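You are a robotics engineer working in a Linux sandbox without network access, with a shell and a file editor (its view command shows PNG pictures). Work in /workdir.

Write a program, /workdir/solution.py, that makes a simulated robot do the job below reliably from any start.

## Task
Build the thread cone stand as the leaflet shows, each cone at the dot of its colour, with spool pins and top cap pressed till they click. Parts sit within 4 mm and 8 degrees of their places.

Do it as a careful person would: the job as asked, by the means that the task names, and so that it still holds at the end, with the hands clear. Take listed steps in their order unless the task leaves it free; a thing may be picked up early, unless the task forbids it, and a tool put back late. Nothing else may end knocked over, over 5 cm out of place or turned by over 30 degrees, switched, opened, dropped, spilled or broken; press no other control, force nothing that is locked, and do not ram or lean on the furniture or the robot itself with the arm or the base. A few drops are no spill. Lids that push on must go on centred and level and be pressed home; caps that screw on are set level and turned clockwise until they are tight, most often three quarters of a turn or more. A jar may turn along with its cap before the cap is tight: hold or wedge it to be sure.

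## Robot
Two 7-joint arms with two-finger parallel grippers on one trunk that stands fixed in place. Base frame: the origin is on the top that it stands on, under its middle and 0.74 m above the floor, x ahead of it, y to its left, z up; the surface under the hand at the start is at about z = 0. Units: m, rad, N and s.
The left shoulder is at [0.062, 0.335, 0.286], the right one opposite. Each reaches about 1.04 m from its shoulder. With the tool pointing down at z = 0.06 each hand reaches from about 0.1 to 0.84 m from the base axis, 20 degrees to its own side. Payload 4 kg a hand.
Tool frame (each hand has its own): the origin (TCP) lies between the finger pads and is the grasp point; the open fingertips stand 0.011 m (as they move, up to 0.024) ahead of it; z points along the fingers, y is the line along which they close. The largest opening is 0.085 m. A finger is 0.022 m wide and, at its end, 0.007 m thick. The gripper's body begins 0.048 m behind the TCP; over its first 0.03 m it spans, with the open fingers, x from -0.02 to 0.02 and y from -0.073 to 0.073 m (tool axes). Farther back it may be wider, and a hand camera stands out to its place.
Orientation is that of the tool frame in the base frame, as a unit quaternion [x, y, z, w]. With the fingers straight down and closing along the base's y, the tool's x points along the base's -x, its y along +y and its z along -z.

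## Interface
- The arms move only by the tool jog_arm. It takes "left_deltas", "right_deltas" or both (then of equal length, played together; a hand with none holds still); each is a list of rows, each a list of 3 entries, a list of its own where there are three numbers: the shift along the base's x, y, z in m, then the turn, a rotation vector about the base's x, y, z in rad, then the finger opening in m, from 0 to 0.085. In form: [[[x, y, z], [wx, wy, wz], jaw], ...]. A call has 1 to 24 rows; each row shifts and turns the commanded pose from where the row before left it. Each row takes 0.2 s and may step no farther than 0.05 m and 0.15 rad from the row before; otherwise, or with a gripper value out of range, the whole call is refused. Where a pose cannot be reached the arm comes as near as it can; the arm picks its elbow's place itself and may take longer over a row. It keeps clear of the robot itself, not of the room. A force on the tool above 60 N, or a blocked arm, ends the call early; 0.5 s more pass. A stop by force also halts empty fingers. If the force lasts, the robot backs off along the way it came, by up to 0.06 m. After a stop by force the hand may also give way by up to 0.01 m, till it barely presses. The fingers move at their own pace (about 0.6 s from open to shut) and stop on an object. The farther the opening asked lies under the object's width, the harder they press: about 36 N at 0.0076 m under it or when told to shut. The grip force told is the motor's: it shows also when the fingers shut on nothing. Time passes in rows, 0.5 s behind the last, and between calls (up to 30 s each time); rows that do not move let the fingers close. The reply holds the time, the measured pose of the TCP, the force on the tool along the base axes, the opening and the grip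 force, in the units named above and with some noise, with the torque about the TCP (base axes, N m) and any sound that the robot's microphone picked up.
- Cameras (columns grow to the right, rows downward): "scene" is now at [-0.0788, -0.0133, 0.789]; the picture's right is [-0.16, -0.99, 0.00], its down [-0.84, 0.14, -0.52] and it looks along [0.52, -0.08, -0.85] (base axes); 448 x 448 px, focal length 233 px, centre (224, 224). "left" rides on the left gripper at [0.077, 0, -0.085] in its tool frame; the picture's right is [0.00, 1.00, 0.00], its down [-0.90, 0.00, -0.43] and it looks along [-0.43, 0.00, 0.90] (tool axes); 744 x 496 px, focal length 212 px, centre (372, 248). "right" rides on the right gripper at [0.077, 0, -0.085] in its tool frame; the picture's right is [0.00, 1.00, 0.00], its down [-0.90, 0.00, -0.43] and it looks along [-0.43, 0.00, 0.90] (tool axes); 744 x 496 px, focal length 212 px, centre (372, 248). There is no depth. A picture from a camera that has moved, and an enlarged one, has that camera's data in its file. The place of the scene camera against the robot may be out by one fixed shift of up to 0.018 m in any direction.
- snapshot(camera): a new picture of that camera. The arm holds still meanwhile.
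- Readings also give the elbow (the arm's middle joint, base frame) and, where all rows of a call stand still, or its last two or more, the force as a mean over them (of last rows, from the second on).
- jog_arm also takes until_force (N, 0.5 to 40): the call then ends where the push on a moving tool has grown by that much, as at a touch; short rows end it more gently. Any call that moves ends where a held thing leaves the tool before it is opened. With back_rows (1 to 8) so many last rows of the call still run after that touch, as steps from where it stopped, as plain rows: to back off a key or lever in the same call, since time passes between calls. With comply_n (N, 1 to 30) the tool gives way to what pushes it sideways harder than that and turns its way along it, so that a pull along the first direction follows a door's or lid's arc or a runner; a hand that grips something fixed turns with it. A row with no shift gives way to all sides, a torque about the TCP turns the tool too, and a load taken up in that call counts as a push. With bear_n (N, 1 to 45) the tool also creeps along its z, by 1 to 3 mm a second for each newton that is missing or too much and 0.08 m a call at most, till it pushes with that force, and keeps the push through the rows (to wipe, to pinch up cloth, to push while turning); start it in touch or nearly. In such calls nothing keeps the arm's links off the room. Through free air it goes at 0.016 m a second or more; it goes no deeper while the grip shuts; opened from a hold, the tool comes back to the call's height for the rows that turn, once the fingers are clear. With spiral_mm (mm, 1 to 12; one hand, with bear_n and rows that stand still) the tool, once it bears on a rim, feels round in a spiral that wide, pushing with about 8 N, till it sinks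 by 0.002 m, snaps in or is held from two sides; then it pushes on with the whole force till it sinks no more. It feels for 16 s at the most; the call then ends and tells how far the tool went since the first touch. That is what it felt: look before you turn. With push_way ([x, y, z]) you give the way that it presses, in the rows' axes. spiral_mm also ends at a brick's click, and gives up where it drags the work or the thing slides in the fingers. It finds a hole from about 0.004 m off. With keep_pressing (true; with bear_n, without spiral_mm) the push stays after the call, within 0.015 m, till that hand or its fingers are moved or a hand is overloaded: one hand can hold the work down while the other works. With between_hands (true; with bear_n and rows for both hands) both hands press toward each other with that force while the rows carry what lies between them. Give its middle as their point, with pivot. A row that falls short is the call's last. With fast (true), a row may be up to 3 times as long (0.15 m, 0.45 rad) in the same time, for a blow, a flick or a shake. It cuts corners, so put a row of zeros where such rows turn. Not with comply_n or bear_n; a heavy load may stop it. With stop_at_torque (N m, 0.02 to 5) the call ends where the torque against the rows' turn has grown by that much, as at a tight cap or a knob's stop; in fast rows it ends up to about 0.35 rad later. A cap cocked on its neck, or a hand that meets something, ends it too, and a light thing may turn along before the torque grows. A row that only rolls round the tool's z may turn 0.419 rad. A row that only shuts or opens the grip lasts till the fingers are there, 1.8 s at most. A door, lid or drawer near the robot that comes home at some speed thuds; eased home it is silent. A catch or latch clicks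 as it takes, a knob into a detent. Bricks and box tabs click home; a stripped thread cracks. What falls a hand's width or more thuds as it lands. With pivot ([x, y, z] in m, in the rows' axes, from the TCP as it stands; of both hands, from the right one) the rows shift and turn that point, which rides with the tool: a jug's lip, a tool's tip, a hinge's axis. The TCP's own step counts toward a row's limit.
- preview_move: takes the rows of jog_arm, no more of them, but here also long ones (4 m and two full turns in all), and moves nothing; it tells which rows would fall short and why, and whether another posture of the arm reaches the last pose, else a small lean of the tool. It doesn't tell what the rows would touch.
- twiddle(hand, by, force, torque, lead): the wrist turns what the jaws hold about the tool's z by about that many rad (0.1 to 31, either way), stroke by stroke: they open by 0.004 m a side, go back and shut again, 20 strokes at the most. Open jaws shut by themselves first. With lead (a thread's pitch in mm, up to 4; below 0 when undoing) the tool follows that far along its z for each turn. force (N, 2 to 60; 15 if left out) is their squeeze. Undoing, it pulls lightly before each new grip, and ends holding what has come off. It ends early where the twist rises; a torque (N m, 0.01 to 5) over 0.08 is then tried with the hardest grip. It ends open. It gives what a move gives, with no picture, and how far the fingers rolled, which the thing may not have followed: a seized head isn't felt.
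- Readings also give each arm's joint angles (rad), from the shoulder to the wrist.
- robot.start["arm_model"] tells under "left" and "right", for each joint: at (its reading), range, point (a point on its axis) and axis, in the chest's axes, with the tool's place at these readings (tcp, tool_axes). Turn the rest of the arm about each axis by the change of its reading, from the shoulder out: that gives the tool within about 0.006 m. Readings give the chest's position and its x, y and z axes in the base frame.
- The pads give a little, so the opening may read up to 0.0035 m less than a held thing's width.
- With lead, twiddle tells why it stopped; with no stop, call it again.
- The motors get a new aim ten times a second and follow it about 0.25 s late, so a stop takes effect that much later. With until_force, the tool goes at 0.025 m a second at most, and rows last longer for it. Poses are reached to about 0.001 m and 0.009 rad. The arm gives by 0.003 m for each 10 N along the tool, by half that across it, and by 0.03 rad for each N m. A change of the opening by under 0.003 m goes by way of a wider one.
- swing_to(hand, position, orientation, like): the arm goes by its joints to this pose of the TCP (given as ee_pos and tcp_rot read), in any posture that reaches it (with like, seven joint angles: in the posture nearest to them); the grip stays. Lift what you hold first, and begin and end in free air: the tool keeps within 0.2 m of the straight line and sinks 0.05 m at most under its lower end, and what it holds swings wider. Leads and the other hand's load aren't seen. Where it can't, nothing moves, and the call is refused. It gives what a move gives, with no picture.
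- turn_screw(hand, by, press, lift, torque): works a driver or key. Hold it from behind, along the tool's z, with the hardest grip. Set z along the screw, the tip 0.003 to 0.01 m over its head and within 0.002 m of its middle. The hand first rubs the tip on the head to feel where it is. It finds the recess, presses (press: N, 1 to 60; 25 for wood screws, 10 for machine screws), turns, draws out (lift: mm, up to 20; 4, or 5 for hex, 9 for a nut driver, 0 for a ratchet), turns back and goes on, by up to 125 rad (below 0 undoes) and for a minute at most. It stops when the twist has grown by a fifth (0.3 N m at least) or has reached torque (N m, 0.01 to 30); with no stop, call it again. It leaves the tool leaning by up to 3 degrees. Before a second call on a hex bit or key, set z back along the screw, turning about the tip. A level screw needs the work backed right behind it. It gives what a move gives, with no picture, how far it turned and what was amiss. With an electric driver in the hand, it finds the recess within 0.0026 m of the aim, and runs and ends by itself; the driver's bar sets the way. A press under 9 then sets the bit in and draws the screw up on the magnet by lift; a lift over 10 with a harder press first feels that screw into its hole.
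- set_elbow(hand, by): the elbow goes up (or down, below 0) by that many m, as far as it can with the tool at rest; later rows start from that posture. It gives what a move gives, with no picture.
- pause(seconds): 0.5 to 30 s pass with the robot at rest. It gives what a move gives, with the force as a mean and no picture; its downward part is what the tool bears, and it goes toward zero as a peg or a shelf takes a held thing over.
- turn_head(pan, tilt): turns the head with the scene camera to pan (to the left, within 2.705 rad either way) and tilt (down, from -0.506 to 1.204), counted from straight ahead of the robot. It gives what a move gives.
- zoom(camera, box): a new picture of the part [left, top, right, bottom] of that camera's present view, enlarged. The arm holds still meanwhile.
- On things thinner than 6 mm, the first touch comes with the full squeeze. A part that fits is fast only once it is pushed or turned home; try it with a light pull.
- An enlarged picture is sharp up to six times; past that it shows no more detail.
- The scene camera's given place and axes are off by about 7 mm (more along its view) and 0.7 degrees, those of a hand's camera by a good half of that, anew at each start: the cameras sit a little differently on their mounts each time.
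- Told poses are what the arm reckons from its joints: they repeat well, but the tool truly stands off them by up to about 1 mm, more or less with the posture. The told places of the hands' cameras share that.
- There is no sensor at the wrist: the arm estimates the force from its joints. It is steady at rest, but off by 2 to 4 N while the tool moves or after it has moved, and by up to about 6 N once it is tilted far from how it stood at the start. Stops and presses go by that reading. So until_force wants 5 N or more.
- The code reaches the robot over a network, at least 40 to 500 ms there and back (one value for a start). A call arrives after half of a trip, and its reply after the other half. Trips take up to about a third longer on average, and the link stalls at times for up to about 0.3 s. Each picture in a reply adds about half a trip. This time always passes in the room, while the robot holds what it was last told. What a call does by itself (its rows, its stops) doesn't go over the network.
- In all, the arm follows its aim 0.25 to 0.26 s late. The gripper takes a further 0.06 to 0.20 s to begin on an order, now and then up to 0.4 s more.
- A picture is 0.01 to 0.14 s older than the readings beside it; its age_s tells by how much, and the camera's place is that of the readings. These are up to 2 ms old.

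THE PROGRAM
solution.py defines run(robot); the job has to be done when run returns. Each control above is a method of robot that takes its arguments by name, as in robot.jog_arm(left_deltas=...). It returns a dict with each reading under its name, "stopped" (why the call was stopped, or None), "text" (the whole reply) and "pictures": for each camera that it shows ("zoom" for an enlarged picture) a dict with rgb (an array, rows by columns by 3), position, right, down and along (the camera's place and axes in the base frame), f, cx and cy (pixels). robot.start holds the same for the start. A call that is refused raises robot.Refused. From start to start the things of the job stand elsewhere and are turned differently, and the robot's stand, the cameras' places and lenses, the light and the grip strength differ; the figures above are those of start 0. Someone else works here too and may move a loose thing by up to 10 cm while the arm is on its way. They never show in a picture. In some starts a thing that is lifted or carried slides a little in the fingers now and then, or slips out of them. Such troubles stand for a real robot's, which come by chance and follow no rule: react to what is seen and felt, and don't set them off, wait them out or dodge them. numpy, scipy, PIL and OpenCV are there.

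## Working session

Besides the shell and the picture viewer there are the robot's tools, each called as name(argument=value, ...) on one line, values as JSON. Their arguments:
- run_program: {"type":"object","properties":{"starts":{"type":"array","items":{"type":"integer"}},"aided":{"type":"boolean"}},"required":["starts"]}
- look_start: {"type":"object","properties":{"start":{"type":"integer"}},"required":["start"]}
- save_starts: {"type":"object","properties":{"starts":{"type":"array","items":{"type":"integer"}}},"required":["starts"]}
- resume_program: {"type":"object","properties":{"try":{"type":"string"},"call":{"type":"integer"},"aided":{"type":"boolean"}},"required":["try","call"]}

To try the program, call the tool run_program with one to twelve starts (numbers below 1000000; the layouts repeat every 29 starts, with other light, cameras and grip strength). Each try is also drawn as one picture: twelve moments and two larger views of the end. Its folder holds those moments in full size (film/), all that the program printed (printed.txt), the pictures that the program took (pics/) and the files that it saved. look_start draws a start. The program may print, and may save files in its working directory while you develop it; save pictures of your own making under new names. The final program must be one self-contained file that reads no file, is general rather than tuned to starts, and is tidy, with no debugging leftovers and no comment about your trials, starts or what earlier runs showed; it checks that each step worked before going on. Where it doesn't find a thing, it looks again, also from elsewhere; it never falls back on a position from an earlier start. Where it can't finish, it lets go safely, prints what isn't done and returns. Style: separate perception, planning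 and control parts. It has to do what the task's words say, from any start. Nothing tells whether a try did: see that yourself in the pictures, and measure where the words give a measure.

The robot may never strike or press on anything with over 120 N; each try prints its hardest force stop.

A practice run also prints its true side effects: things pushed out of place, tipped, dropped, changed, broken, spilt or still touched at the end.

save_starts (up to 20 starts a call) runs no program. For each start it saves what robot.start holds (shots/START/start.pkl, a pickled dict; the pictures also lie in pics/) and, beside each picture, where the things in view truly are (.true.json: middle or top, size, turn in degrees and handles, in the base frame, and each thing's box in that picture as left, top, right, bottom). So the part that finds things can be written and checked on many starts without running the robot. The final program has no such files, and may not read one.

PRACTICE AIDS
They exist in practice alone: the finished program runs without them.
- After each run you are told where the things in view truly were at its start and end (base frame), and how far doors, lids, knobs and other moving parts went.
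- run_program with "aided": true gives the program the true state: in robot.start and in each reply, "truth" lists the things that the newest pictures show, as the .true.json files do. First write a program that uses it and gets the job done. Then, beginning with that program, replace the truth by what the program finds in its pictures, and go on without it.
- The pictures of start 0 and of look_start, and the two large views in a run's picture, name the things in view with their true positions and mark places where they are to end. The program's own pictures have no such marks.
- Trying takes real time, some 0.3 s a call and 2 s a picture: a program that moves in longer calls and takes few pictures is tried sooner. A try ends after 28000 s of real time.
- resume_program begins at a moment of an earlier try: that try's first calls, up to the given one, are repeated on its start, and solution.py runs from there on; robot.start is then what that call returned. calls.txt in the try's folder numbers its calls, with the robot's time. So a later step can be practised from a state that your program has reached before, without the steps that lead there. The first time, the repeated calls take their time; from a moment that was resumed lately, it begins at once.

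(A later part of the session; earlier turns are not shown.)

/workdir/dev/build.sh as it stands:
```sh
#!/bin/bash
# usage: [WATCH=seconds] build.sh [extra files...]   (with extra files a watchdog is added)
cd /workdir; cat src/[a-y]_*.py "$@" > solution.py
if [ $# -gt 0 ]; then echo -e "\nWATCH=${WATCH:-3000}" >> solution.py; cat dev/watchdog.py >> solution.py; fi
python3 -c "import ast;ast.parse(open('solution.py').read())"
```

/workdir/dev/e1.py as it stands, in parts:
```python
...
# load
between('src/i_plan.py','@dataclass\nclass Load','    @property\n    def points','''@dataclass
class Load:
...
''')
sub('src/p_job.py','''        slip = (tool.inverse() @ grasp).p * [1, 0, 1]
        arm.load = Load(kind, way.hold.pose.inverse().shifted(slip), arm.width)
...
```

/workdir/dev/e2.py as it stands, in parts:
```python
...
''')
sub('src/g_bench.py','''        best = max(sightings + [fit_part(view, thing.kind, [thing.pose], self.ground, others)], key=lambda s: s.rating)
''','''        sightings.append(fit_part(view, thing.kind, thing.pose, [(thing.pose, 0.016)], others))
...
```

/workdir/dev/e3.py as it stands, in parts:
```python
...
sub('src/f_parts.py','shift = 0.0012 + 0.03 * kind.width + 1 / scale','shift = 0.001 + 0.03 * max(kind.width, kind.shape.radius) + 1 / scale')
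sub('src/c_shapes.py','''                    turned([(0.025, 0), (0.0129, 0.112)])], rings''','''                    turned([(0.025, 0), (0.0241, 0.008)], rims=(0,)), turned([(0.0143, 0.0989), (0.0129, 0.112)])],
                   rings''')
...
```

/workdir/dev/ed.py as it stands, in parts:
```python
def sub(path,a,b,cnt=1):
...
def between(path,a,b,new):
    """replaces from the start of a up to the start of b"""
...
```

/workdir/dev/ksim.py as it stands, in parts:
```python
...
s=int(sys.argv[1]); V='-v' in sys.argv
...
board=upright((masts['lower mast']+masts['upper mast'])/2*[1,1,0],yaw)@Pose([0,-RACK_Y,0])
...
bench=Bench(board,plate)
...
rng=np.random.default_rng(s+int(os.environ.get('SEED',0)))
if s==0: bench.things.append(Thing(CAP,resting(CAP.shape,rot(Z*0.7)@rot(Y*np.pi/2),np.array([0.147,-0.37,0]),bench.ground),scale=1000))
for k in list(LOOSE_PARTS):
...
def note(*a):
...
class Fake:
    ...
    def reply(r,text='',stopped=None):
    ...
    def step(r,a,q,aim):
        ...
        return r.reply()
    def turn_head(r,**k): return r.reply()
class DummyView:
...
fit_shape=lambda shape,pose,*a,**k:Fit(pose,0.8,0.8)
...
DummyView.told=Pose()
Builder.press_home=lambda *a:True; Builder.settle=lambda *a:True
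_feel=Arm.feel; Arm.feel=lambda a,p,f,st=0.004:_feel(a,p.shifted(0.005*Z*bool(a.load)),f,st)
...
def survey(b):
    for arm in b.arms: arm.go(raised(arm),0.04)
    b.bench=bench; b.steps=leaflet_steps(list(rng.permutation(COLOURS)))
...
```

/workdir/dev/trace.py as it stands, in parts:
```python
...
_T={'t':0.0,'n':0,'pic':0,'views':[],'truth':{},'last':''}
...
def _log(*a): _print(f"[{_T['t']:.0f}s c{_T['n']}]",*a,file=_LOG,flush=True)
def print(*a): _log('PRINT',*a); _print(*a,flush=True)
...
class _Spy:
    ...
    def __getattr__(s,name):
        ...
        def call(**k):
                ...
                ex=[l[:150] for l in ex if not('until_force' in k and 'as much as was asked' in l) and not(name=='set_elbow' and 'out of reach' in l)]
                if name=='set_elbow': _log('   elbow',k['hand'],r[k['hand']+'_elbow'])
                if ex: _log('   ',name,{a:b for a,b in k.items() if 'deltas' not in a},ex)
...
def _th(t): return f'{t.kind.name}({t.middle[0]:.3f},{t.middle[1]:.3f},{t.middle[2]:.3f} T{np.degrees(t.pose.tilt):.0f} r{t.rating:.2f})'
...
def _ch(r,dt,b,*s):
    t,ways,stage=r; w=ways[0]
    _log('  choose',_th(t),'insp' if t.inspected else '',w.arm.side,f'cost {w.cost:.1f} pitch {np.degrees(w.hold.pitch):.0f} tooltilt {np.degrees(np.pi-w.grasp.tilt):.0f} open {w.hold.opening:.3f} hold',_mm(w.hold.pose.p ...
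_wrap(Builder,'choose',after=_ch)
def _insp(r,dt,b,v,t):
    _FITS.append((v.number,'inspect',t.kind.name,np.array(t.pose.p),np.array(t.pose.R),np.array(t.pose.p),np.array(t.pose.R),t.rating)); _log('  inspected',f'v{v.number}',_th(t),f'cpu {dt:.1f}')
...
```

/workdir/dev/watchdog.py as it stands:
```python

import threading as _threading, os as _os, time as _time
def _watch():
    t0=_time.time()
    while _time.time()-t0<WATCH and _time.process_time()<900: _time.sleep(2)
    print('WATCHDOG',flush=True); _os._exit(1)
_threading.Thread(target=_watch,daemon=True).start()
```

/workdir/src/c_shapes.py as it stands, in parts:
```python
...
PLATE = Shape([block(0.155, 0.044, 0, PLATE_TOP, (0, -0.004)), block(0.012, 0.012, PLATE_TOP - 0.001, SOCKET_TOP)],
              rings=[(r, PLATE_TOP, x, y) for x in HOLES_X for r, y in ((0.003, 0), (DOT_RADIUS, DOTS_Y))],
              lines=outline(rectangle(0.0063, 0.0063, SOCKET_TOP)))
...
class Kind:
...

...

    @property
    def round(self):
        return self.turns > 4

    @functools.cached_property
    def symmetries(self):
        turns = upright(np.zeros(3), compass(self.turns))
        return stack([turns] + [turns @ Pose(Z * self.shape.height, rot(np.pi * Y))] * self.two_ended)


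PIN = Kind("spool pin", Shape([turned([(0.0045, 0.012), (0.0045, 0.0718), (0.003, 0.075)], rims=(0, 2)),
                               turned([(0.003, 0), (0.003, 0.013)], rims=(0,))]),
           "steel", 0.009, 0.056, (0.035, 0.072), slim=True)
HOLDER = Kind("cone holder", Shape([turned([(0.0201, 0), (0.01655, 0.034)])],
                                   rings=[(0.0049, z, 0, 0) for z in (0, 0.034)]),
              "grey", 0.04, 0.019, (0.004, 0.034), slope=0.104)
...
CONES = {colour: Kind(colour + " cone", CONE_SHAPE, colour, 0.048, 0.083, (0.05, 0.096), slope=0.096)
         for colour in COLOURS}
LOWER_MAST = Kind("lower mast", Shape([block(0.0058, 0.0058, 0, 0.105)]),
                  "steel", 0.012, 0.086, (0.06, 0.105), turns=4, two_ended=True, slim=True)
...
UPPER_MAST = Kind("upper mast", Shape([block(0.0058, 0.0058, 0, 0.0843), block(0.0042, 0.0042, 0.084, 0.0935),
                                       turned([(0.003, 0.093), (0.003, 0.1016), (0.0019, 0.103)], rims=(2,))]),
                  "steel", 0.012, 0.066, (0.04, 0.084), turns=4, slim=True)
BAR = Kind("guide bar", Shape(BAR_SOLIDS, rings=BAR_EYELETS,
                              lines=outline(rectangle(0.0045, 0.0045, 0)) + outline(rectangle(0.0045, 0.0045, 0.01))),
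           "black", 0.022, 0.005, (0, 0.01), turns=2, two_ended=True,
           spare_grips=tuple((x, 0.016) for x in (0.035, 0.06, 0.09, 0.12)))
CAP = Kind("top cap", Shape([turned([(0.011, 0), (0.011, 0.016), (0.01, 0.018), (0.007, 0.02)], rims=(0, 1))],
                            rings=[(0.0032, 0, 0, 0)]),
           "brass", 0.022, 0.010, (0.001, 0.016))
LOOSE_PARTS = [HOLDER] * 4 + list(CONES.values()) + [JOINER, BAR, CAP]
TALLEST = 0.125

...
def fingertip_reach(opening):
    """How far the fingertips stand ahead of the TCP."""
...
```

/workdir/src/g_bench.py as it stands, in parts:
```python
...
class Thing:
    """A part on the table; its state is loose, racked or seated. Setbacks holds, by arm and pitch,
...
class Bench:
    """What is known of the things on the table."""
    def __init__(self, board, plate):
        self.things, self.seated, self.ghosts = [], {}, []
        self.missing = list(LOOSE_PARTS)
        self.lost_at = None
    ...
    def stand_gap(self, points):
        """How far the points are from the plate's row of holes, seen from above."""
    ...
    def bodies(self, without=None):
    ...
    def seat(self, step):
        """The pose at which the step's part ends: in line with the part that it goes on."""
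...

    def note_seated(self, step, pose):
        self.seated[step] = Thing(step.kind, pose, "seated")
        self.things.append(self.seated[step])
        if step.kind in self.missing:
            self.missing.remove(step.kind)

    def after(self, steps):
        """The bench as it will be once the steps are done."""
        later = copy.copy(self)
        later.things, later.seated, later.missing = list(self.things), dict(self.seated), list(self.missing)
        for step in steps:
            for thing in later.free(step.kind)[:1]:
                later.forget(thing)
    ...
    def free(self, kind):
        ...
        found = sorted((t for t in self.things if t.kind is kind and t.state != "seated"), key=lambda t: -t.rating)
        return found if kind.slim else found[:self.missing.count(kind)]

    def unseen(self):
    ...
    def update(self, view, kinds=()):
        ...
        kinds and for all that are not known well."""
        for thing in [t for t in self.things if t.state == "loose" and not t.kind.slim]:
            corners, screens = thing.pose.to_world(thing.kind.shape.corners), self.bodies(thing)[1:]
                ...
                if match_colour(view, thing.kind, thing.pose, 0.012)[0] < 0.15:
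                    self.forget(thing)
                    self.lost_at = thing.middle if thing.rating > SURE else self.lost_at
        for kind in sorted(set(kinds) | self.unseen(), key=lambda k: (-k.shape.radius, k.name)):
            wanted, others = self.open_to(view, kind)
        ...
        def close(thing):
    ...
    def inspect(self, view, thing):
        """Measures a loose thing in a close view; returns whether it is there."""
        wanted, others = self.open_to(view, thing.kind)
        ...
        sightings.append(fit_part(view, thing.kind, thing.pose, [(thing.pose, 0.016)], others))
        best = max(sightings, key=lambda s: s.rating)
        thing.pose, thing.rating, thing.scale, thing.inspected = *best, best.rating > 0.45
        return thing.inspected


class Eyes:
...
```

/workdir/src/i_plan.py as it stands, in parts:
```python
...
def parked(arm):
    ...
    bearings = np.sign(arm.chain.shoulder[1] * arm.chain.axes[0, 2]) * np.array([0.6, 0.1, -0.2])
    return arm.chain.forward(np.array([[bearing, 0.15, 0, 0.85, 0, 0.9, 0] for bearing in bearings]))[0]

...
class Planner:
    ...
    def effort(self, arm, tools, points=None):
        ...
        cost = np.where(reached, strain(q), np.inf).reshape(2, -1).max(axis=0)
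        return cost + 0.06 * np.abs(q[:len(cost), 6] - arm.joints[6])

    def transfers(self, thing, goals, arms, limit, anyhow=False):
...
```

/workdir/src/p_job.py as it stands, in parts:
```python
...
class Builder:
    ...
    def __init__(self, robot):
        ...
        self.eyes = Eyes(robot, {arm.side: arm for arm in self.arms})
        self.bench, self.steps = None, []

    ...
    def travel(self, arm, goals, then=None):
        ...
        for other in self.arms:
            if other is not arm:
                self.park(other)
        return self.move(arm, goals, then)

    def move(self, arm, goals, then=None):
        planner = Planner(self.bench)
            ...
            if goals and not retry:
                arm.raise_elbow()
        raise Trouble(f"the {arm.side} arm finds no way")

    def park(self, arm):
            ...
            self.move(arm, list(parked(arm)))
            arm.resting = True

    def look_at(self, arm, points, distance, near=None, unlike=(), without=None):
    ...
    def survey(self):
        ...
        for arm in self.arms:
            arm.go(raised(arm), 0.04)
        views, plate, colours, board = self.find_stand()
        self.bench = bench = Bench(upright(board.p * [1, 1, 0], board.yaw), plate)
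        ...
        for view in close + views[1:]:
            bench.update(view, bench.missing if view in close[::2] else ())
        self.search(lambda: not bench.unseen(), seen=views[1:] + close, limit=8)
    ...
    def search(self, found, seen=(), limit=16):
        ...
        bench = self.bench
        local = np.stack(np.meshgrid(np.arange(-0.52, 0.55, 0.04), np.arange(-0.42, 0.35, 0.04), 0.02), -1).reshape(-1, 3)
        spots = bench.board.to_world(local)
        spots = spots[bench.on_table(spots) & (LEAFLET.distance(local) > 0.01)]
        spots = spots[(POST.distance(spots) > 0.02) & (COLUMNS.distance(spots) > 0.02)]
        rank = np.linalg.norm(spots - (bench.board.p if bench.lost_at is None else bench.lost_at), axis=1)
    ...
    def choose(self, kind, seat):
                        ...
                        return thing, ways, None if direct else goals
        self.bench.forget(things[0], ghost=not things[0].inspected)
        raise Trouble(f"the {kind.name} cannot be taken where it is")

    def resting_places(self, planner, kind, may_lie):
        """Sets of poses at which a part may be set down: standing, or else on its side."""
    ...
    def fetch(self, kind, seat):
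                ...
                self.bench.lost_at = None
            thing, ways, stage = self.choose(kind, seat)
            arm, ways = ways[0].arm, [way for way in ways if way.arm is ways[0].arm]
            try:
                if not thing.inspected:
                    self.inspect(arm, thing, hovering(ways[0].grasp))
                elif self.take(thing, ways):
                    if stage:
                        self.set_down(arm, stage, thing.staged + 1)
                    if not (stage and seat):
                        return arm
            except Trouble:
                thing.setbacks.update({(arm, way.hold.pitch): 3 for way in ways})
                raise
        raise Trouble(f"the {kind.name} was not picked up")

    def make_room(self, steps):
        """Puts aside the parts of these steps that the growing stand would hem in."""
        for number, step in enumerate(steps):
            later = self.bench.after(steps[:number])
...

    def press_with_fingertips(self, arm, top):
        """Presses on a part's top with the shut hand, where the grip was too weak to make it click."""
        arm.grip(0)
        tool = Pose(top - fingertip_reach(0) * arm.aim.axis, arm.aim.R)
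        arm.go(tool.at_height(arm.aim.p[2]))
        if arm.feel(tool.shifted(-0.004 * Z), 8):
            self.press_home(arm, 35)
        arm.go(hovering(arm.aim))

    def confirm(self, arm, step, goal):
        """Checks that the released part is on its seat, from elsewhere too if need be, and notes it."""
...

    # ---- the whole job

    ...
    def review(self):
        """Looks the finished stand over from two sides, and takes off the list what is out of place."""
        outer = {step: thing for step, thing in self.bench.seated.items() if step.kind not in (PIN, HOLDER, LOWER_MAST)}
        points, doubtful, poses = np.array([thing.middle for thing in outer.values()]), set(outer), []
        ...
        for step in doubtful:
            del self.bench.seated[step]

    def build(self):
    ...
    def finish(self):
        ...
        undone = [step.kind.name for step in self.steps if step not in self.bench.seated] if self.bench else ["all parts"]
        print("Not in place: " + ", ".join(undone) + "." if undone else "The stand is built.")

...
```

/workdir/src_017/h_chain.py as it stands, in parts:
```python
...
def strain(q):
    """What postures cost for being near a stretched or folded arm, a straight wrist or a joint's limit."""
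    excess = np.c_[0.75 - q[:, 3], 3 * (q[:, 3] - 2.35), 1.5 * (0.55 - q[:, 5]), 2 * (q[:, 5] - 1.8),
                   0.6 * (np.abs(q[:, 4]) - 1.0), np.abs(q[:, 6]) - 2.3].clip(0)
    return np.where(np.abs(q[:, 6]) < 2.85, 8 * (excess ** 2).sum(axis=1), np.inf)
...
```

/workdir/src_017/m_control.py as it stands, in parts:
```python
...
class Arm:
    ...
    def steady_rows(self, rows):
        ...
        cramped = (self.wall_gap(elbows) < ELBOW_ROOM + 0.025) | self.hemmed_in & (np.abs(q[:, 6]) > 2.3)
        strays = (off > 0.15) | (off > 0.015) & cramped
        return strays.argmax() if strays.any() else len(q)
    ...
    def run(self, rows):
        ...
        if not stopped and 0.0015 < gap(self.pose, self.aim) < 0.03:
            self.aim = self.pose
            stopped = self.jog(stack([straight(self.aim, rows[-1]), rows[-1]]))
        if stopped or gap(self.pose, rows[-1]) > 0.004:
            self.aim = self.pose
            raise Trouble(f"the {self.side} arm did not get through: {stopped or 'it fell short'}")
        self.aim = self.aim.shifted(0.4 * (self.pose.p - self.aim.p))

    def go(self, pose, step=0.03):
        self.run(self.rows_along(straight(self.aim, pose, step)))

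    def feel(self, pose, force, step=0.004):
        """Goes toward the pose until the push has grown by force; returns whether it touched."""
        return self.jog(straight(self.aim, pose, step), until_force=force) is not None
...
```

View /workdir/m1.png

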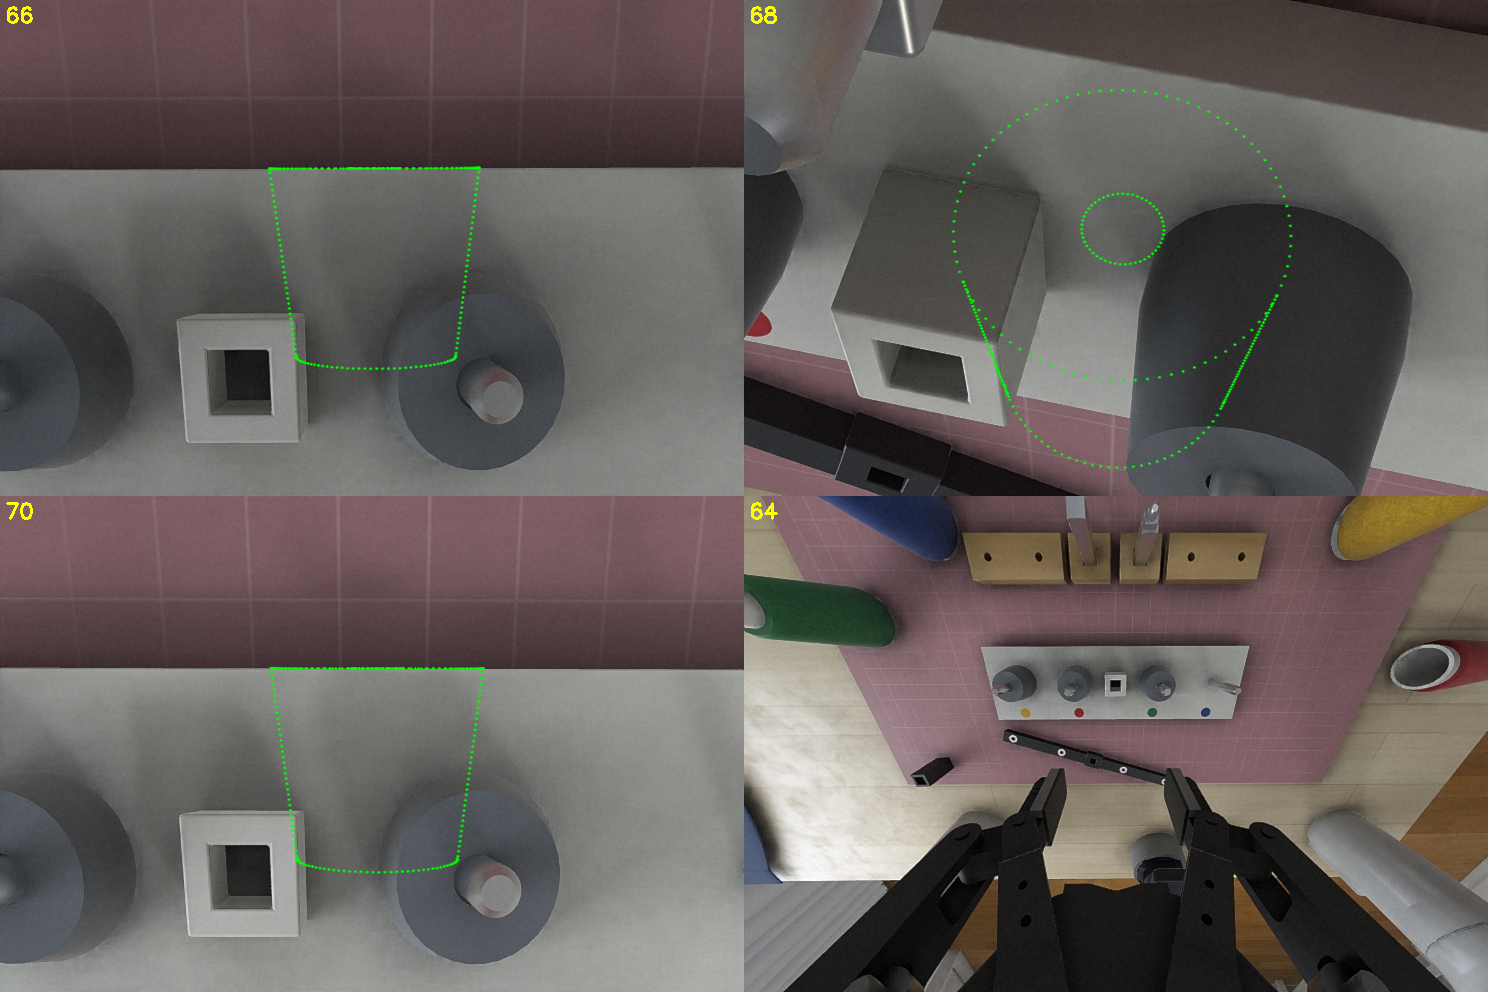

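```bash
cd /workdir/dev; cat > e4.py <<'E'
from ed import *
# ---- bench
sub('src/g_bench.py','''        best = max(sightings, key=lambda s: s.rating)
        thing.pose, thing.rating, thing.scale, thing.inspected = *best, best.rating > 0.45
        return thing.inspected
''','''        best = max(sightings, key=lambda s: s.rating)
        points = best.pose.to_world(thing.kind.shape.surface)
        overlap = max(-shape.distance(pose.to_local(points)).min() for shape, pose in others + [(PLATE, self.plate)])
        thing.pose, thing.rating, thing.scale, thing.inspected = *best, best.rating > 0.5 and overlap < 0.005
''')
sub('src/g_bench.py','"""Measures a loose thing in a close view; returns whether it is there."""','"""Measures a loose thing in a close view; it counts as inspected if it is really there."""')
between('src/g_bench.py','    def note_seated','    def after','''    def note_seated(self, step, pose):
        self.seated[step] = Thing(step.kind, pose, "seated")
        self.things.append(self.seated[step])
        self.missing.remove(step.kind)

    def note_unseated(self, step):
        thing = self.seated.pop(step)
        self.things.remove(thing)
        self.missing.append(step.kind)
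        self.lost_at = thing.middle

''')
sub('src/g_bench.py','self.missing = list(LOOSE_PARTS)','self.missing = LOOSE_PARTS + RACKED_PARTS')
sub('src/c_shapes.py','TALLEST = 0.125','RACKED_PARTS = [PIN] * 4 + [LOWER_MAST, UPPER_MAST]\nTALLEST = 0.125')
sub('src/g_bench.py','return found if kind.slim else found[:self.missing.count(kind)]','return found[:self.missing.count(kind)]')
sub('src/g_bench.py','''        for thing in [t for t in self.things if t.state == "loose" and not t.kind.slim]:''','''        kinds = set(kinds)
        for thing in [t for t in self.things if t.state == "loose" and not t.kind.slim]:''')
sub('src/g_bench.py','''                    self.forget(thing)
                    self.lost_at =''','''                    self.forget(thing)
                    kinds.add(thing.kind)
                    self.lost_at =''')
sub('src/g_bench.py','sorted(set(kinds) | self.unseen(),','sorted(kinds | self.unseen(),')
sub('src/p_job.py','bench.update(view, bench.missing if view in close[::2] else ())','bench.update(view, LOOSE_PARTS if view in close[::2] else ())')
# ---- planning
sub('src/i_plan.py','[[bearing, 0.15, 0, 0.85, 0, 0.9, 0]','[[bearing, 0.3, 0, 0.75, 0, 0.85, 0]')
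sub('src/h_chain.py','''"""What postures cost for being near a stretched or folded arm, a straight wrist or a joint's limit."""
    excess = np.c_[0.75 - q[:, 3], 3 * (q[:, 3] - 2.35), 1.5 * (0.55 - q[:, 5]), 2 * (q[:, 5] - 1.8),
                   0.6 * (np.abs(q[:, 4]) - 1.0), np.abs(q[:, 6]) - 2.3].clip(0)''','''"""What postures cost for being near an upright, stretched or folded arm, a straight wrist or a limit."""
    excess = np.c_[(0.25 - q[:, 1]).clip(0, 0.25), 0.75 - q[:, 3], 3 * (q[:, 3] - 2.35), 0.6 * (np.abs(q[:, 4]) - 1.0),
                   1.5 * (0.55 - q[:, 5]), 2 * (q[:, 5] - 1.8), np.abs(q[:, 6]) - 2.3].clip(0)''')
sub('src/i_plan.py','''        return cost + 0.06 * np.abs(q[:len(cost), 6] - arm.joints[6])
''','''        to_other_arm = np.linalg.norm((tools.p - arm.chain.shoulder * [1, -1, 1])[:, :2], axis=1)
        return cost + 0.06 * np.abs(q[:len(cost), 6] - arm.joints[6]) + 30 * (0.2 - to_other_arm).clip(0)
''')
# ---- control
sub('src/m_control.py','''    @property
    def reluctance''','''    @property
    def reversed(self):
        """Whether the upper arm has rolled over, which leaves the shoulder little of its range."""
        return abs(self.joints[2]) > 1.7

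    @property
    def reluctance''')
sub('src/m_control.py','strays = (off > 0.15) | (off > 0.015) & cramped','strays = (off > 0.15) | (off > 0.015) & cramped | (off > 0.04) & (np.abs(q[:, 2]) > 1.0)')
sub('src/m_control.py','''        self.aim = self.pose


def gap''','''        self.aim = self.pose

    def unwind(self):
        """Swings the joints back to the usual posture; the tool stays where it is."""
        with contextlib.suppress(self.robot.Refused):
            self._read(self.robot.swing_to(hand=self.side, position=self.pose.p.tolist(),
                                           orientation=Rotation.from_matrix(self.pose.R).as_quat().tolist(),
                                           like=self.chain.solve(self.pose.flat())[0][0].tolist()))
        self.aim = self.pose


def gap''')
sub('src/p_job.py','''            arm.resting = True
''','''            if arm.reversed:
                arm.unwind()
            arm.resting = True
''')
sub('src/p_job.py','''            if other is not arm:
                self.park(other)
''','''            if other is not arm:
                self.park(other)
        if arm.reversed and np.linalg.norm(goals[0].p - arm.pose.p) > 0.15 if goals else False:
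            self.park(arm)
''')
sub('src/p_job.py','''        if arm.reversed and np.linalg.norm(goals[0].p - arm.pose.p) > 0.15 if goals else False:''','''        if arm.reversed and all(np.linalg.norm(goal.p - arm.pose.p) > 0.2 for goal in goals):''')
sub('src/p_job.py','''            arm.go(raised(arm), 0.04)
''','''            arm.raise_elbow()
            arm.go(raised(arm), 0.04)
''')
# ---- search / choose
sub('src/p_job.py','''np.arange(-0.42, 0.35, 0.04), 0.02), -1).reshape(-1, 3)
        spots = bench.board.to_world(local)
''','''np.arange(-0.42, 0.35, 0.04), 0.02), -1).reshape(-1, 3)
        spots = bench.board.to_world(local)
        spots[:, 2] = bench.ground.under(spots) + 0.008
''')
between('src/p_job.py','        self.bench.forget(things[0], ghost=not','    def resting_places','''        return things[0], [], None

''')
between('src/p_job.py','            thing, ways, stage = self.choose','        raise Trouble(f"the {kind.name} was not picked up")','''            thing, ways, stage = self.choose(kind, seat)
            arm = ways[0].arm if ways else self.by_nearness(thing.middle, self.sighted_arms)[0]
            ways = [way for way in ways if way.arm is arm]
            try:
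                if not thing.inspected:
                    self.inspect(arm, thing, hovering(ways[0].grasp) if ways else arm.aim)
                elif not ways:
                    self.bench.forget(thing)
                    raise Trouble(f"the {kind.name} cannot be taken where it is")
                elif self.take(thing, ways):
                    if stage:
                        self.set_down(arm, stage, thing.staged + 1)
                    if not (stage and seat):
                        return arm
            except Trouble:
                thing.setbacks.update({(arm, way.hold.pitch): 3 for way in ways})
                raise
''')
# ---- confirm / install
between('src/p_job.py','    def confirm','    # ---- the whole job','''    def put_in(self, step):
        """Fetches the step's part, unless a hand has it already, and leaves it on its seat."""
        arm = next((arm for arm in self.arms if arm.load), None) or self.fetch(step.kind, self.bench.seat(step))
        goal = self.sight_in(arm, step)
        arm.clicked = False
        if not self.slide_in(arm, step, goal):
            raise Trouble(f"the {step.kind.name} did not go in")
        if step.clicks and not arm.clicked:
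            self.press_home(arm, 24)
        self.bench.note_seated(step, goal)
        arm.release()
        arm.go(hovering(arm.aim))

    def confirm(self, arm, step):
        """Checks that a released part is on its seat, from elsewhere too if need be."""
        thing, tried = self.bench.seated[step], []
        shape, goal = thing.body
        for attempt in range(3):
            if attempt:
                self.look_at(arm, goal.to_world(shape.corners), 0.22, unlike=tried, without=thing)
            tried.append(arm.pose)
            view = self.eyes.take(arm.side, around(shape, goal, 0.012))
            fit = fit_shape(shape, goal, [view], [0.0015, 0.0015, 0.001, 0.008, 0.008, 0], screens=self.bench.bodies(thing))
            if fit.support > 0.3:
                thing.pose = Pose(fit.pose.p, goal.R).at_height(goal.p[2])
                return
        self.bench.note_unseated(step)
        raise Trouble(f"the {step.kind.name} is not on its seat")

    def install(self, step):
        if step not in self.bench.seated:
            self.put_in(step)
        thing = self.bench.seated[step]
        arm = min(self.sighted_arms, key=lambda arm: np.linalg.norm(arm.pose.p - thing.middle))
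        if step.clicks and not arm.clicked:
            self.press_with_fingertips(arm, thing.pose.to_world(step.kind.shape.height * Z))
        self.confirm(arm, step)
        if step.clicks and not arm.clicked:
            self.unclicked.append(step)

''')
sub('src/p_job.py','self.bench, self.steps = None, []','self.bench, self.steps, self.unclicked = None, [], []')
between('src/p_job.py','    def press_with_fingertips','    def put_in','''    def press_with_fingertips(self, arm, top):
        """Presses on a part's top with the shut hand, where the grip was too weak to make it click."""
        arm.grip(0)
        tool = Pose(top - fingertip_reach(0) * arm.aim.axis, arm.aim.R)
        self.travel(arm, [tool.shifted(0.03 * Z)], lambda _: tool)
        if arm.feel(tool.shifted(-0.004 * Z), 8):
            self.press_home(arm, 35)
        arm.go(hovering(arm.aim))

''')
sub('src/p_job.py','''if step.kind not in (PIN, HOLDER, LOWER_MAST)}''','''if step.kind in (*CONES.values(), BAR, CAP)}''')
sub('src/p_job.py','''            del self.bench.seated[step]
''','''            self.bench.note_unseated(step)
''')
sub('src/p_job.py','''        print("Not in place: " + ", ".join(undone) + "." if undone else "The stand is built.")''','''        undone += [step.kind.name + " (no click heard)" for step in self.unclicked]
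        print("Not in place: " + ", ".join(undone) + "." if undone else "The stand is built.")''')
sub('dev/trace.py',"""    t,ways,stage=r; w=ways[0]
""","""    t,ways,stage=r
    if not ways: return _log('  choose',_th(t),'NO WAYS')
    w=ways[0]
""")
sub('dev/trace.py',"if name=='set_elbow': _log('   elbow',k['hand'],r[k['hand']+'_elbow'])","if name!='jog_arm': _log('   '+name,k['hand'],r[k['hand']+'_elbow'],np.round(r[k['hand']+'_joint angles'],1))")
sub('dev/ksim.py',"Builder.press_home=lambda *a:True; Builder.settle=lambda *a:True","Builder.press_home=lambda b_,a,f:setattr(a,'clicked',True)")
sub('dev/ksim.py',"    def turn_head(r,**k)","""    def swing_to(r,hand,position,orientation,like):
        r.q[hand]=np.array(like); note('swing',hand); return r.reply()
    def turn_head(r,**k)""")
sub('dev/ksim.py',"    for arm in b.arms: arm.go(raised(arm),0.04)","    for arm in b.arms: arm.raise_elbow(); arm.go(raised(arm),0.04)")
sub('dev/ksim.py',"if s==0: bench.things.append","if s==-1: bench.things.append")
E
python3 e4.py && ./kall.sh 3 13 12 19
```

```text
3 t 547 calls 277 elb 4 wall 0.161 arms 0.178 cpu 45 pinL0 pinL0 pinL0 pinL0 holL35 holR12 holL0 holR0 conL12 conL0 conL0 conL12 masL0 joiR0 masR0 barR0 capR35 []
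13 t 507 calls 263 elb 3 wall 0.161 arms 0.144 cpu 42 pinL0 pinL0 pinL0 pinL0 holL12 holL12 holL0 holL0 conL0 conL0 conL55 conL0 masL0 joiL24 masL0 barR0 capR35 []
12 t 551 calls 289 elb 2 wall 0.164 arms 0.233 cpu 49 pinR0 pinR0 pinR12 pinR24 holR0 holR12 holR0 holL45 stage holR12 barR0t stage conR35 conR45 conR0 conR12 masR0 joiR0 masR12 barR0 capR12 []
19 t 522 calls 274 elb 2 wall 0.176 arms 0.193 cpu 53 pinR0 pinR12 pinR24 pinR35 holR0 holR24 holR12 holR24 conR0 conL35 conR12 conR55 stage conR24 masR24 joiR0 masR24 barR12 capR45 []
```

```bash
cd /workdir/dev; cat > drop_test.py <<'E'

def _build(self):
    rng=np.random.default_rng(int(abs(self.arms[0].pose.p[0])*1e4))
    self.survey()
    S=self.steps; P=self.bench.plate
    # insertion faults: an unseen slide on the first pin, 3 mm beside the hole and a weak press on the second
    si,ph=Builder.sight_in,Builder.press_home
    def sight(b,arm,step):
        g=si(b,arm,step)
        if step is S[0]: arm.load.held=arm.pose.inverse()@(arm.pose@arm.load.held).shifted(0.012*Z); _log('INJECT slide')
        if step is S[1]: a=rng.uniform(0,6.28); g=g.shifted(0.003*np.array([np.cos(a),np.sin(a),0])); _log('INJECT offset',a)
        return g
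    def press(b,arm,force):
        if force==24 and len(b.bench.seated)==1: return _log('INJECT no press')
        return ph(b,arm,force)
    Builder.sight_in,Builder.press_home=sight,press
    for i in (0,1,4,5)+((8,9) if rng.random()<0.5 else ()):
        try: self.insist(lambda:self.install(S[i]),2)
        except Trouble as t: _log('trouble',t)
    Bench.unseen=lambda b:set()
    for n,i in enumerate(rng.permutation([2,3,12,14])):
        step=S[i]
        try:
            arm=self.fetch(step.kind,P@Pose([step.x,0,step.z]))
            if n>=2:
                spot=P.to_world(np.array([rng.uniform(-0.25,0.25),rng.uniform(-0.2,0.12),0]))
                tool=arm.aim.shifted((spot-arm.aim.p)*[1,1,0]); tool=tool.shifted((0.15-tool.to_world(arm.load.points)[:,2].min())*Z)
                with contextlib.suppress(Trouble): self.travel(arm,[tool])
            elif n==1: arm.go(arm.aim.shifted(0.04*Z))
            arm.load=None; arm.grip(0.04); self.robot.pause(seconds=1.5); arm.go(arm.aim.shifted(0.05*Z))
            self.eyes.take(arm.side); _log('dropped',n,step.kind.name,arm.pose.p,[(t[0],t[1],t[2]) for t in _T['truth'] if t[2]>1.5 and ('mast' in t[0] or 'pin' in t[0])])
        except Trouble as t: _log('trouble',t)
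    _log('sweep from',len(_T['views'])); seen={}
    def note():
        for t in _T['truth']:
            if t[0] in('spool pin','lower mast','upper mast') and not(t[0]=='spool pin' and t[2]<3 and abs(t[1][2]-0.0495)<0.002 and self.bench.stand_gap(t[1])<0.005): seen[(t[0],tuple(t[1].round(2)))]=t
    for x,y in ((0,0.05),(-0.25,0.05),(-0.25,-0.2),(0,-0.2),(0.25,-0.2),(0.25,0.05)):
        self.view_of(circle(0.04,0.02,8)+self.bench.board.to_world([x,y,0]),0.27); note()
    for name,c,tilt,yaw in list(seen.values()):
        poses=[]
        for k in range(2):
            try:
                arm=self.by_nearness(c,self.arms)[0]
                self.look_at(arm,circle(0.05,0,8)+c,0.24,unlike=poses); poses.append(arm.pose); self.eyes.take(arm.side); self.eyes.take(arm.side,circle(0.075,0,8)+c); _log('saw',name,c,tilt,yaw,len(_T['views'])-1)
            except Trouble as t: _log('trouble',t)
    pickle.dump([(t.kind.name,t.state,np.array(t.pose.p),np.array(t.pose.R)) for t in self.bench.things]+[(n,'',np.array(p.p),np.array(p.R)) for n,p in(('board',self.bench.board),('plate',self.bench.plate))],open('bench.pkl','wb'))
Builder.build=_build
E
cd ..; WATCH=3000 ./dev/build.sh dev/trace.py dev/drop_test.py
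```

```text
(no output)
```

run_program(starts=[1,2,4,6,15,19], aided=true)

```text
start 1: the program ran to its end; ended at 622 s after 400 calls; force stops 0; side effects: none; picture: runs/018_start1/film.png
truly, at the start (base frame, m): cone holder middle [0.231, 0.337, 0.023], turned -74.0 degrees; yellow thread cone middle [0.471, -0.147, 0.062], turned 96.0 degrees; cone holder middle [0.492, 0.416, 0.023], turned -61.0 degrees; red thread cone middle [0.405, -0.289, 0.059], turned 25.0 degrees; cone holder middle [0.133, 0.135, 0.017], turned 98.0 degrees; green thread cone middle [0.344, 0.406, 0.062], turned 63.0 degrees; cone holder middle [0.155, -0.208, 0.021], turned -93.0 degrees; blue thread cone middle [0.5, 0.281, 0.062], turned 171.0 degrees; lower mast middle [0.451, 0.105, 0.059], turned -90.0 degrees; mast joiner middle [0.438, 0.312, 0.03], turned -96.0 degrees; upper mast middle [0.451, 0.055, 0.058], turned -90.0 degrees; thread guide bar middle [0.216, 0.08, 0.011], turned -88.0 degrees; spool pin middle [0.451, 0.205, 0.051], turned -90.0 degrees; spool pin middle [0.451, 0.155, 0.051], turned -90.0 degrees; spool pin middle [0.451, 0.005, 0.051], turned -90.0 degrees; spool pin middle [0.451, -0.045, 0.051], turned -90.0 degrees
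truly, at the end (base frame, m): yellow thread cone middle [0.331, 0.199, 0.08], turned 125.0 degrees; cone holder middle [0.492, 0.416, 0.023], turned -61.0 degrees; red thread cone middle [0.332, 0.127, 0.08], turned 104.0 degrees; green thread cone middle [0.344, 0.406, 0.062], turned 63.0 degrees; cone holder middle [0.155, -0.208, 0.021], turned -93.0 degrees; blue thread cone middle [0.5, 0.281, 0.062], turned 171.0 degrees; lower mast middle [0.451, 0.105, 0.059], turned -94.0 degrees; mast joiner middle [0.438, 0.312, 0.03], turned -96.0 degrees; upper mast middle [0.174, 0.152, 0.058], turned -100.0 degrees; thread guide bar middle [0.216, 0.08, 0.011], turned -88.0 degrees; spool pin middle [0.452, -0.045, 0.051], turned -73.0 degrees; top cap middle [0.229, -0.153, 0.016], turned 136.0 degrees
Trouble: the spool pin did not go in.
Not in place: spool pin, spool pin, cone holder, cone holder, green cone, blue cone, lower mast, mast joiner, upper mast, guide bar, top cap.

start 2: the program crashed; ended at 354 s after 250 calls; force stops 0; side effects: none; picture: runs/018_start2/film.png
truly, at the start (base frame, m): cone holder middle [0.342, 0.202, 0.023], turned 145.0 degrees; yellow thread cone middle [0.498, -0.293, 0.062], turned -91.0 degrees; cone holder middle [0.41, 0.09, 0.023], turned -3.0 degrees; red thread cone middle [0.4, -0.426, 0.056], turned 29.0 degrees; cone holder middle [0.083, -0.22, 0.017], turned -134.0 degrees; green thread cone middle [0.398, 0.293, 0.062], turned 31.0 degrees; cone holder middle [0.237, -0.393, 0.017], turned -70.0 degrees; blue thread cone middle [0.431, 0.177, 0.062], turned -76.0 degrees; lower mast middle [0.451, 0.005, 0.059], turned -90.0 degrees; mast joiner middle [0.168, -0.087, 0.03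], turned 79.0 degrees; upper mast middle [0.451, -0.045, 0.058], turned -90.0 degrees; thread guide bar middle [0.185, 0.082, 0.011], turned -56.0 degrees; spool pin middle [0.451, 0.105, 0.051], turned -90.0 degrees; spool pin middle [0.451, 0.055, 0.051], turned -90.0 degrees; spool pin middle [0.451, -0.095, 0.051], turned -90.0 degrees; spool pin middle [0.451, -0.145, 0.051], turned -90.0 degrees
truly, at the end (base frame, m): cone holder middle [0.331, 0.098, 0.041], turned 115.0 degrees; yellow thread cone middle [0.498, -0.293, 0.062], turned -91.0 degrees; cone holder middle [0.41, 0.022, 0.023], turned -4.0 degrees; red thread cone middle [0.4, -0.426, 0.056], turned 29.0 degrees; cone holder middle [0.083, -0.22, 0.017], turned -134.0 degrees; green thread cone middle [0.398, 0.293, 0.062], turned 31.0 degrees; cone holder middle [0.237, -0.393, 0.017], turned -70.0 degrees; blue thread cone middle [0.431, 0.177, 0.062], turned -76.0 degrees; mast joiner middle [0.168, -0.087, 0.03], turned 79.0 degrees; upper mast middle [0.451, -0.045, 0.058], turned -90.0 degrees; thread guide bar middle [0.185, 0.082, 0.011], turned -56.0 degrees; spool pin middle [0.331, 0.098, 0.049], turned -61.0 degrees; top cap middle [0.186, -0.301, 0.016], turned -83.0 degrees; cone stand base middle [0.327, -0.02, 0.028], turned -90.0 degrees; pink project board middle [0.356, -0.02, 0.013], turned -90.0 degrees; cone stand leaflet middle [0.654, -0.02, 0.133], turned -90.0 degrees
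Trouble: the spool pin did not go in.
Traceback (most recent call last):
  File "solution.py", line 2177, in run
    try: _run(_Spy(robot))
         ~~~~^^^^^^^^^^^^^
  File "solution.py", line 2084, in run
    builder.build()
    ~~~~~~~~~~~~~^^
  File "solution.py", line 2197, in _build
    try: self.insist(lambda:self.install(S[i]),2)
         ~~~~~~~~~~~^^^^^^^^^^^^^^^^^^^^^^^^^^^^^
  File "solution.py", line 2037, in insist
    return action()
  File "solution.py", line 2197, in <lambda>
    try: self.insist(lambda:self.install(S[i]),2)
                            ~~~~~~~~~~~~^^^^^^
  File "solution.py", line 2122, in g
    t=time.process_time(); r=f(*a,**k)
                             ~^^^^^^^^
  File "solution.py", line 2000, in install
    self.put_in(step)
    ~~~~~~~~~~~^^^^^^
  File "solution.py", line 1971, in put_in
    arm = next((arm for arm in self.arms if arm.load), None) or self.fetch(step.kind, self.bench.seat(step))
                                                                                      ~~~~~~~~~~~~~~~^^^^^^
  File "solution.py", line 942, in seat
    return Pose(self.seated[step.on].pose.p, seat.R).at_height(seat.p[2]) if step.on else seat
                ~~~~~~~~~~~^^^^^^^^^
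KeyError: Step(kind=Kind(name='spool pin', shape=<<run_path>.Shape object at 0x7f5999fcb650>, material='steel', width=0.009, grip=0.056, zone=(0.035, 0.072), turns=24, two_ended=False, slope=0.0, slim=True, spare_grips=()), x=-0.048, z=0.006, entry=0.012, on=None, clicks=True)

start 4: the program ran to its end; ended at 439 s after 316 calls; force stops 0; side effects: none; picture: runs/018_start4/film.png
truly, at the start (base frame, m): cone holder middle [0.291, 0.296, 0.023], turned 28.0 degrees; yellow thread cone middle [0.505, -0.151, 0.062], turned 105.0 degrees; cone holder middle [0.263, 0.371, 0.023], turned -113.0 degrees; red thread cone middle [0.419, -0.246, 0.062], turned -16.0 degrees; cone holder middle [0.511, 0.026, 0.023], turned -105.0 degrees; green thread cone middle [0.403, 0.442, 0.059], turned -25.0 degrees; cone holder middle [0.151, -0.036, 0.02], turned -177.0 degrees; blue thread cone middle [0.438, 0.267, 0.062], turned 163.0 degrees; lower mast middle [0.451, 0.105, 0.059], turned -90.0 degrees; mast joiner middle [0.41, 0.053, 0.03], turned 47.0 degrees; upper mast middle [0.451, 0.055, 0.058], turned -90.0 degrees; thread guide bar middle [0.239, 0.001, 0.011], turned 97.0 degrees; spool pin middle [0.451, 0.205, 0.051], turned -90.0 degrees; spool pin middle [0.451, 0.155, 0.051], turned -90.0 degrees; spool pin middle [0.451, 0.005, 0.051], turned -90.0 degrees; spool pin middle [0.451, -0.045, 0.051], turned -90.0 degrees
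truly, at the end (base frame, m): cone holder middle [0.331, 0.197, 0.041], turned -3.0 degrees; yellow thread cone middle [0.505, -0.151, 0.062], turned 105.0 degrees; cone holder middle [0.263, 0.371, 0.023], turned -113.0 degrees; red thread cone middle [0.419, -0.246, 0.062], turned -16.0 degrees; cone holder middle [0.332, 0.128, 0.041], turned -150.0 degrees; green thread cone middle [0.403, 0.442, 0.059], turned -25.0 degrees; cone holder middle [0.151, -0.036, 0.02], turned -177.0 degrees; blue thread cone middle [0.438, 0.267, 0.062], turned 163.0 degrees; lower mast middle [0.451, 0.105, 0.059], turned -93.0 degrees; mast joiner middle [0.41, 0.053, 0.03], turned 47.0 degrees; upper mast middle [0.451, 0.055, 0.058], turned -88.0 degrees; thread guide bar middle [0.239, 0.001, 0.011], turned 97.0 degrees; spool pin middle [0.331, 0.198, 0.049], turned -90.0 degrees; spool pin middle [0.332, 0.128, 0.049], turned -91.0 degrees; spool pin middle [0.245, 0.265, 0.044], turned -96.0 degrees; spool pin middle [0.23, 0.224, 0.044], turned -97.0 degrees
Not in place: spool pin, spool pin, cone holder, cone holder, yellow cone, red cone, green cone, blue cone, lower mast, mast joiner, upper mast, guide bar, top cap.

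start 6: the program ran to its end; ended at 520 s after 334 calls; force stops 0; side effects: none; picture: runs/018_start6/film.png
truly, at the start (base frame, m): cone holder middle [0.314, 0.248, 0.023], turned 156.0 degrees; yellow thread cone middle [0.427, -0.163, 0.062], turned 47.0 degrees; cone holder middle [0.089, 0.096, 0.017], turned 142.0 degrees; red thread cone middle [0.339, -0.288, 0.062], turned 36.0 degrees; cone holder middle [0.128, 0.012, 0.017], turned 50.0 degrees; green thread cone middle [0.318, 0.433, 0.056], turned 95.0 degrees; cone holder middle [0.195, -0.301, 0.023], turned -121.0 degrees; blue thread cone middle [0.501, 0.244, 0.062], turned -59.0 degrees; lower mast middle [0.451, 0.055, 0.059], turned -90.0 degrees; mast joiner middle [0.146, 0.189, 0.024], turned 140.0 degrees; upper mast middle [0.451, 0.005, 0.058], turned -90.0 degrees; thread guide bar middle [0.126, -0.126, 0.01], turned -175.0 degrees; spool pin middle [0.451, 0.155, 0.051], turned -90.0 degrees; spool pin middle [0.451, 0.105, 0.051], turned -90.0 degrees; spool pin middle [0.451, -0.045, 0.051], turned -90.0 degrees; spool pin middle [0.451, -0.095, 0.051], turned -90.0 degrees
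truly, at the end (base frame, m): yellow thread cone middle [0.331, 0.146, 0.08], turned 63.0 degrees; cone holder middle [0.089, 0.096, 0.017], turned 142.0 degrees; red thread cone middle [0.332, 0.076, 0.08], turned 111.0 degrees; green thread cone middle [0.318, 0.433, 0.056], turned 95.0 degrees; cone holder middle [0.195, -0.301, 0.023], turned -121.0 degrees; blue thread cone middle [0.501, 0.244, 0.062], turned -59.0 degrees; lower mast middle [0.451, 0.051, 0.059], turned -90.0 degrees; mast joiner middle [0.146, 0.189, 0.024], turned 140.0 degrees; upper mast middle [0.448, 0.068, 0.076], turned -83.0 degrees; thread guide bar middle [0.126, -0.126, 0.01], turned -175.0 degrees; spool pin middle [0.211, 0.008, 0.011], turned -174.0 degrees; spool pin middle [0.451, -0.095, 0.051], turned -90.0 degrees; top cap middle [0.19, -0.205, 0.016], turned -64.0 degrees
Not in place: spool pin, spool pin, cone holder, cone holder, green cone, blue cone, lower mast, mast joiner, upper mast, guide bar, top cap.

start 15: the program ran to its end; ended at 374 s after 272 calls; force stops 0; side effects: none; picture: runs/018_start15/film.png
truly, at the start (base frame, m): cone holder middle [0.469, -0.147, 0.023], turned -59.0 degrees; yellow thread cone middle [0.752, 0.143, 0.062], turned 84.0 degrees; cone holder middle [0.251, -0.019, 0.023], turned 49.0 degrees; red thread cone middle [0.936, 0.033, 0.059], turned 175.0 degrees; cone holder middle [0.836, -0.097, 0.023], turned 125.0 degrees; green thread cone middle [0.256, 0.07, 0.062], turned 144.0 degrees; cone holder middle [0.595, -0.148, 0.023], turned -115.0 degrees; blue thread cone middle [0.365, 0.116, 0.062], turned 0.0 degrees; lower mast middle [0.545, 0.101, 0.059], turned 0.0 degrees; mast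 joiner middle [0.17, -0.112, 0.024], turned 2.0 degrees; upper mast middle [0.595, 0.101, 0.058], turned 0.0 degrees; thread guide bar middle [0.647, -0.262, 0.005], turned -164.0 degrees; spool pin middle [0.445, 0.101, 0.051], turned 0.0 degrees; spool pin middle [0.495, 0.101, 0.051], turned 0.0 degrees; spool pin middle [0.645, 0.101, 0.051], turned 0.0 degrees; spool pin middle [0.695, 0.101, 0.051], turned 0.0 degrees
truly, at the end (base frame, m): cone holder middle [0.452, -0.018, 0.041], turned -59.0 degrees; yellow thread cone middle [0.752, 0.143, 0.062], turned 84.0 degrees; cone holder middle [0.251, -0.019, 0.023], turned 49.0 degrees; red thread cone middle [0.937, 0.033, 0.059], turned 175.0 degrees; cone holder middle [0.836, -0.097, 0.023], turned 125.0 degrees; green thread cone middle [0.256, 0.07, 0.062], turned 144.0 degrees; cone holder middle [0.523, -0.019, 0.041], turned -144.0 degrees; blue thread cone middle [0.365, 0.116, 0.062], turned 0.0 degrees; lower mast middle [0.545, 0.101, 0.059], turned -6.0 degrees; mast joiner middle [0.17, -0.112, 0.024], turned 2.0 degrees; upper mast middle [0.407, 0.073, 0.058], turned 7.0 degrees; thread guide bar middle [0.647, -0.262, 0.005], turned -164.0 degrees; spool pin middle [0.452, -0.018, 0.049], turned -30.0 degrees; spool pin middle [0.523, -0.019, 0.049], turned -31.0 degrees; spool pin middle [0.645, 0.101, 0.051], turned 4.0 degrees; spool pin middle [0.491, 0.067, 0.011], turned -72.0 degrees
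Not in place: spool pin, spool pin, cone holder, cone holder, yellow cone, red cone, green cone, blue cone, lower mast, mast joiner, upper mast, guide bar, top cap.

start 19: the program crashed; ended at 240 s after 150 calls; force stops 0; side effects: none; picture: runs/018_start19/film.png
truly, at the start (base frame, m): cone holder middle [0.26, 0.101, 0.017], turned 176.0 degrees; yellow thread cone middle [0.866, 0.189, 0.062], turned -121.0 degrees; cone holder middle [0.594, -0.059, 0.023], turned 14.0 degrees; red thread cone middle [0.948, 0.031, 0.062], turned -77.0 degrees; cone holder middle [0.581, 0.213, 0.023], turned -51.0 degrees; green thread cone middle [0.339, 0.087, 0.062], turned -72.0 degrees; cone holder middle [0.69, -0.207, 0.017], turned -78.0 degrees; blue thread cone middle [0.436, 0.13, 0.062], turned 7.0 degrees; lower mast middle [0.595, 0.151, 0.059], turned 0.0 degrees; mast joiner middle [0.576, -0.196, 0.024], turned -102.0 degrees; upper mast middle [0.645, 0.151, 0.058], turned 0.0 degrees; thread guide bar middle [0.366, -0.116, 0.011], turned 157.0 degrees; spool pin middle [0.495, 0.151, 0.051], turned 0.0 degrees; spool pin middle [0.545, 0.151, 0.051], turned 0.0 degrees; spool pin middle [0.695, 0.151, 0.051], turned 0.0 degrees; spool pin middle [0.745, 0.151, 0.051], turned 0.0 degrees
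truly, at the end (base frame, m): cone holder middle [0.26, 0.101, 0.017], turned 176.0 degrees; yellow thread cone middle [0.866, 0.189, 0.062], turned -121.0 degrees; cone holder middle [0.594, -0.059, 0.023], turned 14.0 degrees; red thread cone middle [0.948, 0.031, 0.062], turned -77.0 degrees; cone holder middle [0.581, 0.213, 0.023], turned -51.0 degrees; green thread cone middle [0.339, 0.087, 0.062], turned -72.0 degrees; cone holder middle [0.69, -0.207, 0.017], turned -78.0 degrees; blue thread cone middle [0.362, 0.155, 0.062], turned 6.0 degrees; lower mast middle [0.595, 0.151, 0.059], turned 0.0 degrees; mast joiner middle [0.576, -0.196, 0.024], turned -102.0 degrees; upper mast middle [0.645, 0.151, 0.058], turned 0.0 degrees; thread guide bar middle [0.366, -0.116, 0.011], turned 157.0 degrees; spool pin middle [0.639, -0.31, 0.005], turned 90.0 degrees; spool pin middle [0.568, 0.031, 0.049], turned 0.0 degrees; spool pin middle [0.695, 0.151, 0.051], turned 0.0 degrees; spool pin middle [0.745, 0.151, 0.051], turned 0.0 degrees
Trouble: the spool pin did not go in.
Traceback (most recent call last):
  File "solution.py", line 2177, in run
    try: _run(_Spy(robot))
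         ~~~~^^^^^^^^^^^^^
  File "solution.py", line 2084, in run
    builder.build()
    ~~~~~~~~~~~~~^^
  File "solution.py", line 2197, in _build
    try: self.insist(lambda:self.install(S[i]),2)
         ~~~~~~~~~~~^^^^^^^^^^^^^^^^^^^^^^^^^^^^^
  File "solution.py", line 2037, in insist
    return action()
  File "solution.py", line 2197, in <lambda>
    try: self.insist(lambda:self.install(S[i]),2)
                            ~~~~~~~~~~~~^^^^^^
  File "solution.py", line 2122, in g
    t=time.process_time(); r=f(*a,**k)
                             ~^^^^^^^^
  File "solution.py", line 2000, in install
    self.put_in(step)
    ~~~~~~~~~~~^^^^^^
  File "solution.py", line 1971, in put_in
    arm = next((arm for arm in self.arms if arm.load), None) or self.fetch(step.kind, self.bench.seat(step))
                                                                                      ~~~~~~~~~~~~~~~^^^^^^
  File "solution.py", line 942, in seat
    return Pose(self.seated[step.on].pose.p, seat.R).at_height(seat.p[2]) if step.on else seat
                ~~~~~~~~~~~^^^^^^^^^
KeyError: Step(kind=Kind(name='spool pin', shape=<<run_path>.Shape object at 0x7fdb741c3650>, material='steel', width=0.009, grip=0.056, zone=(0.035, 0.072), turns=24, two_ended=False, slope=0.0, slim=True, spare_grips=()), x=-0.118, z=0.006, entry=0.012, on=None, clicks=True)
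```

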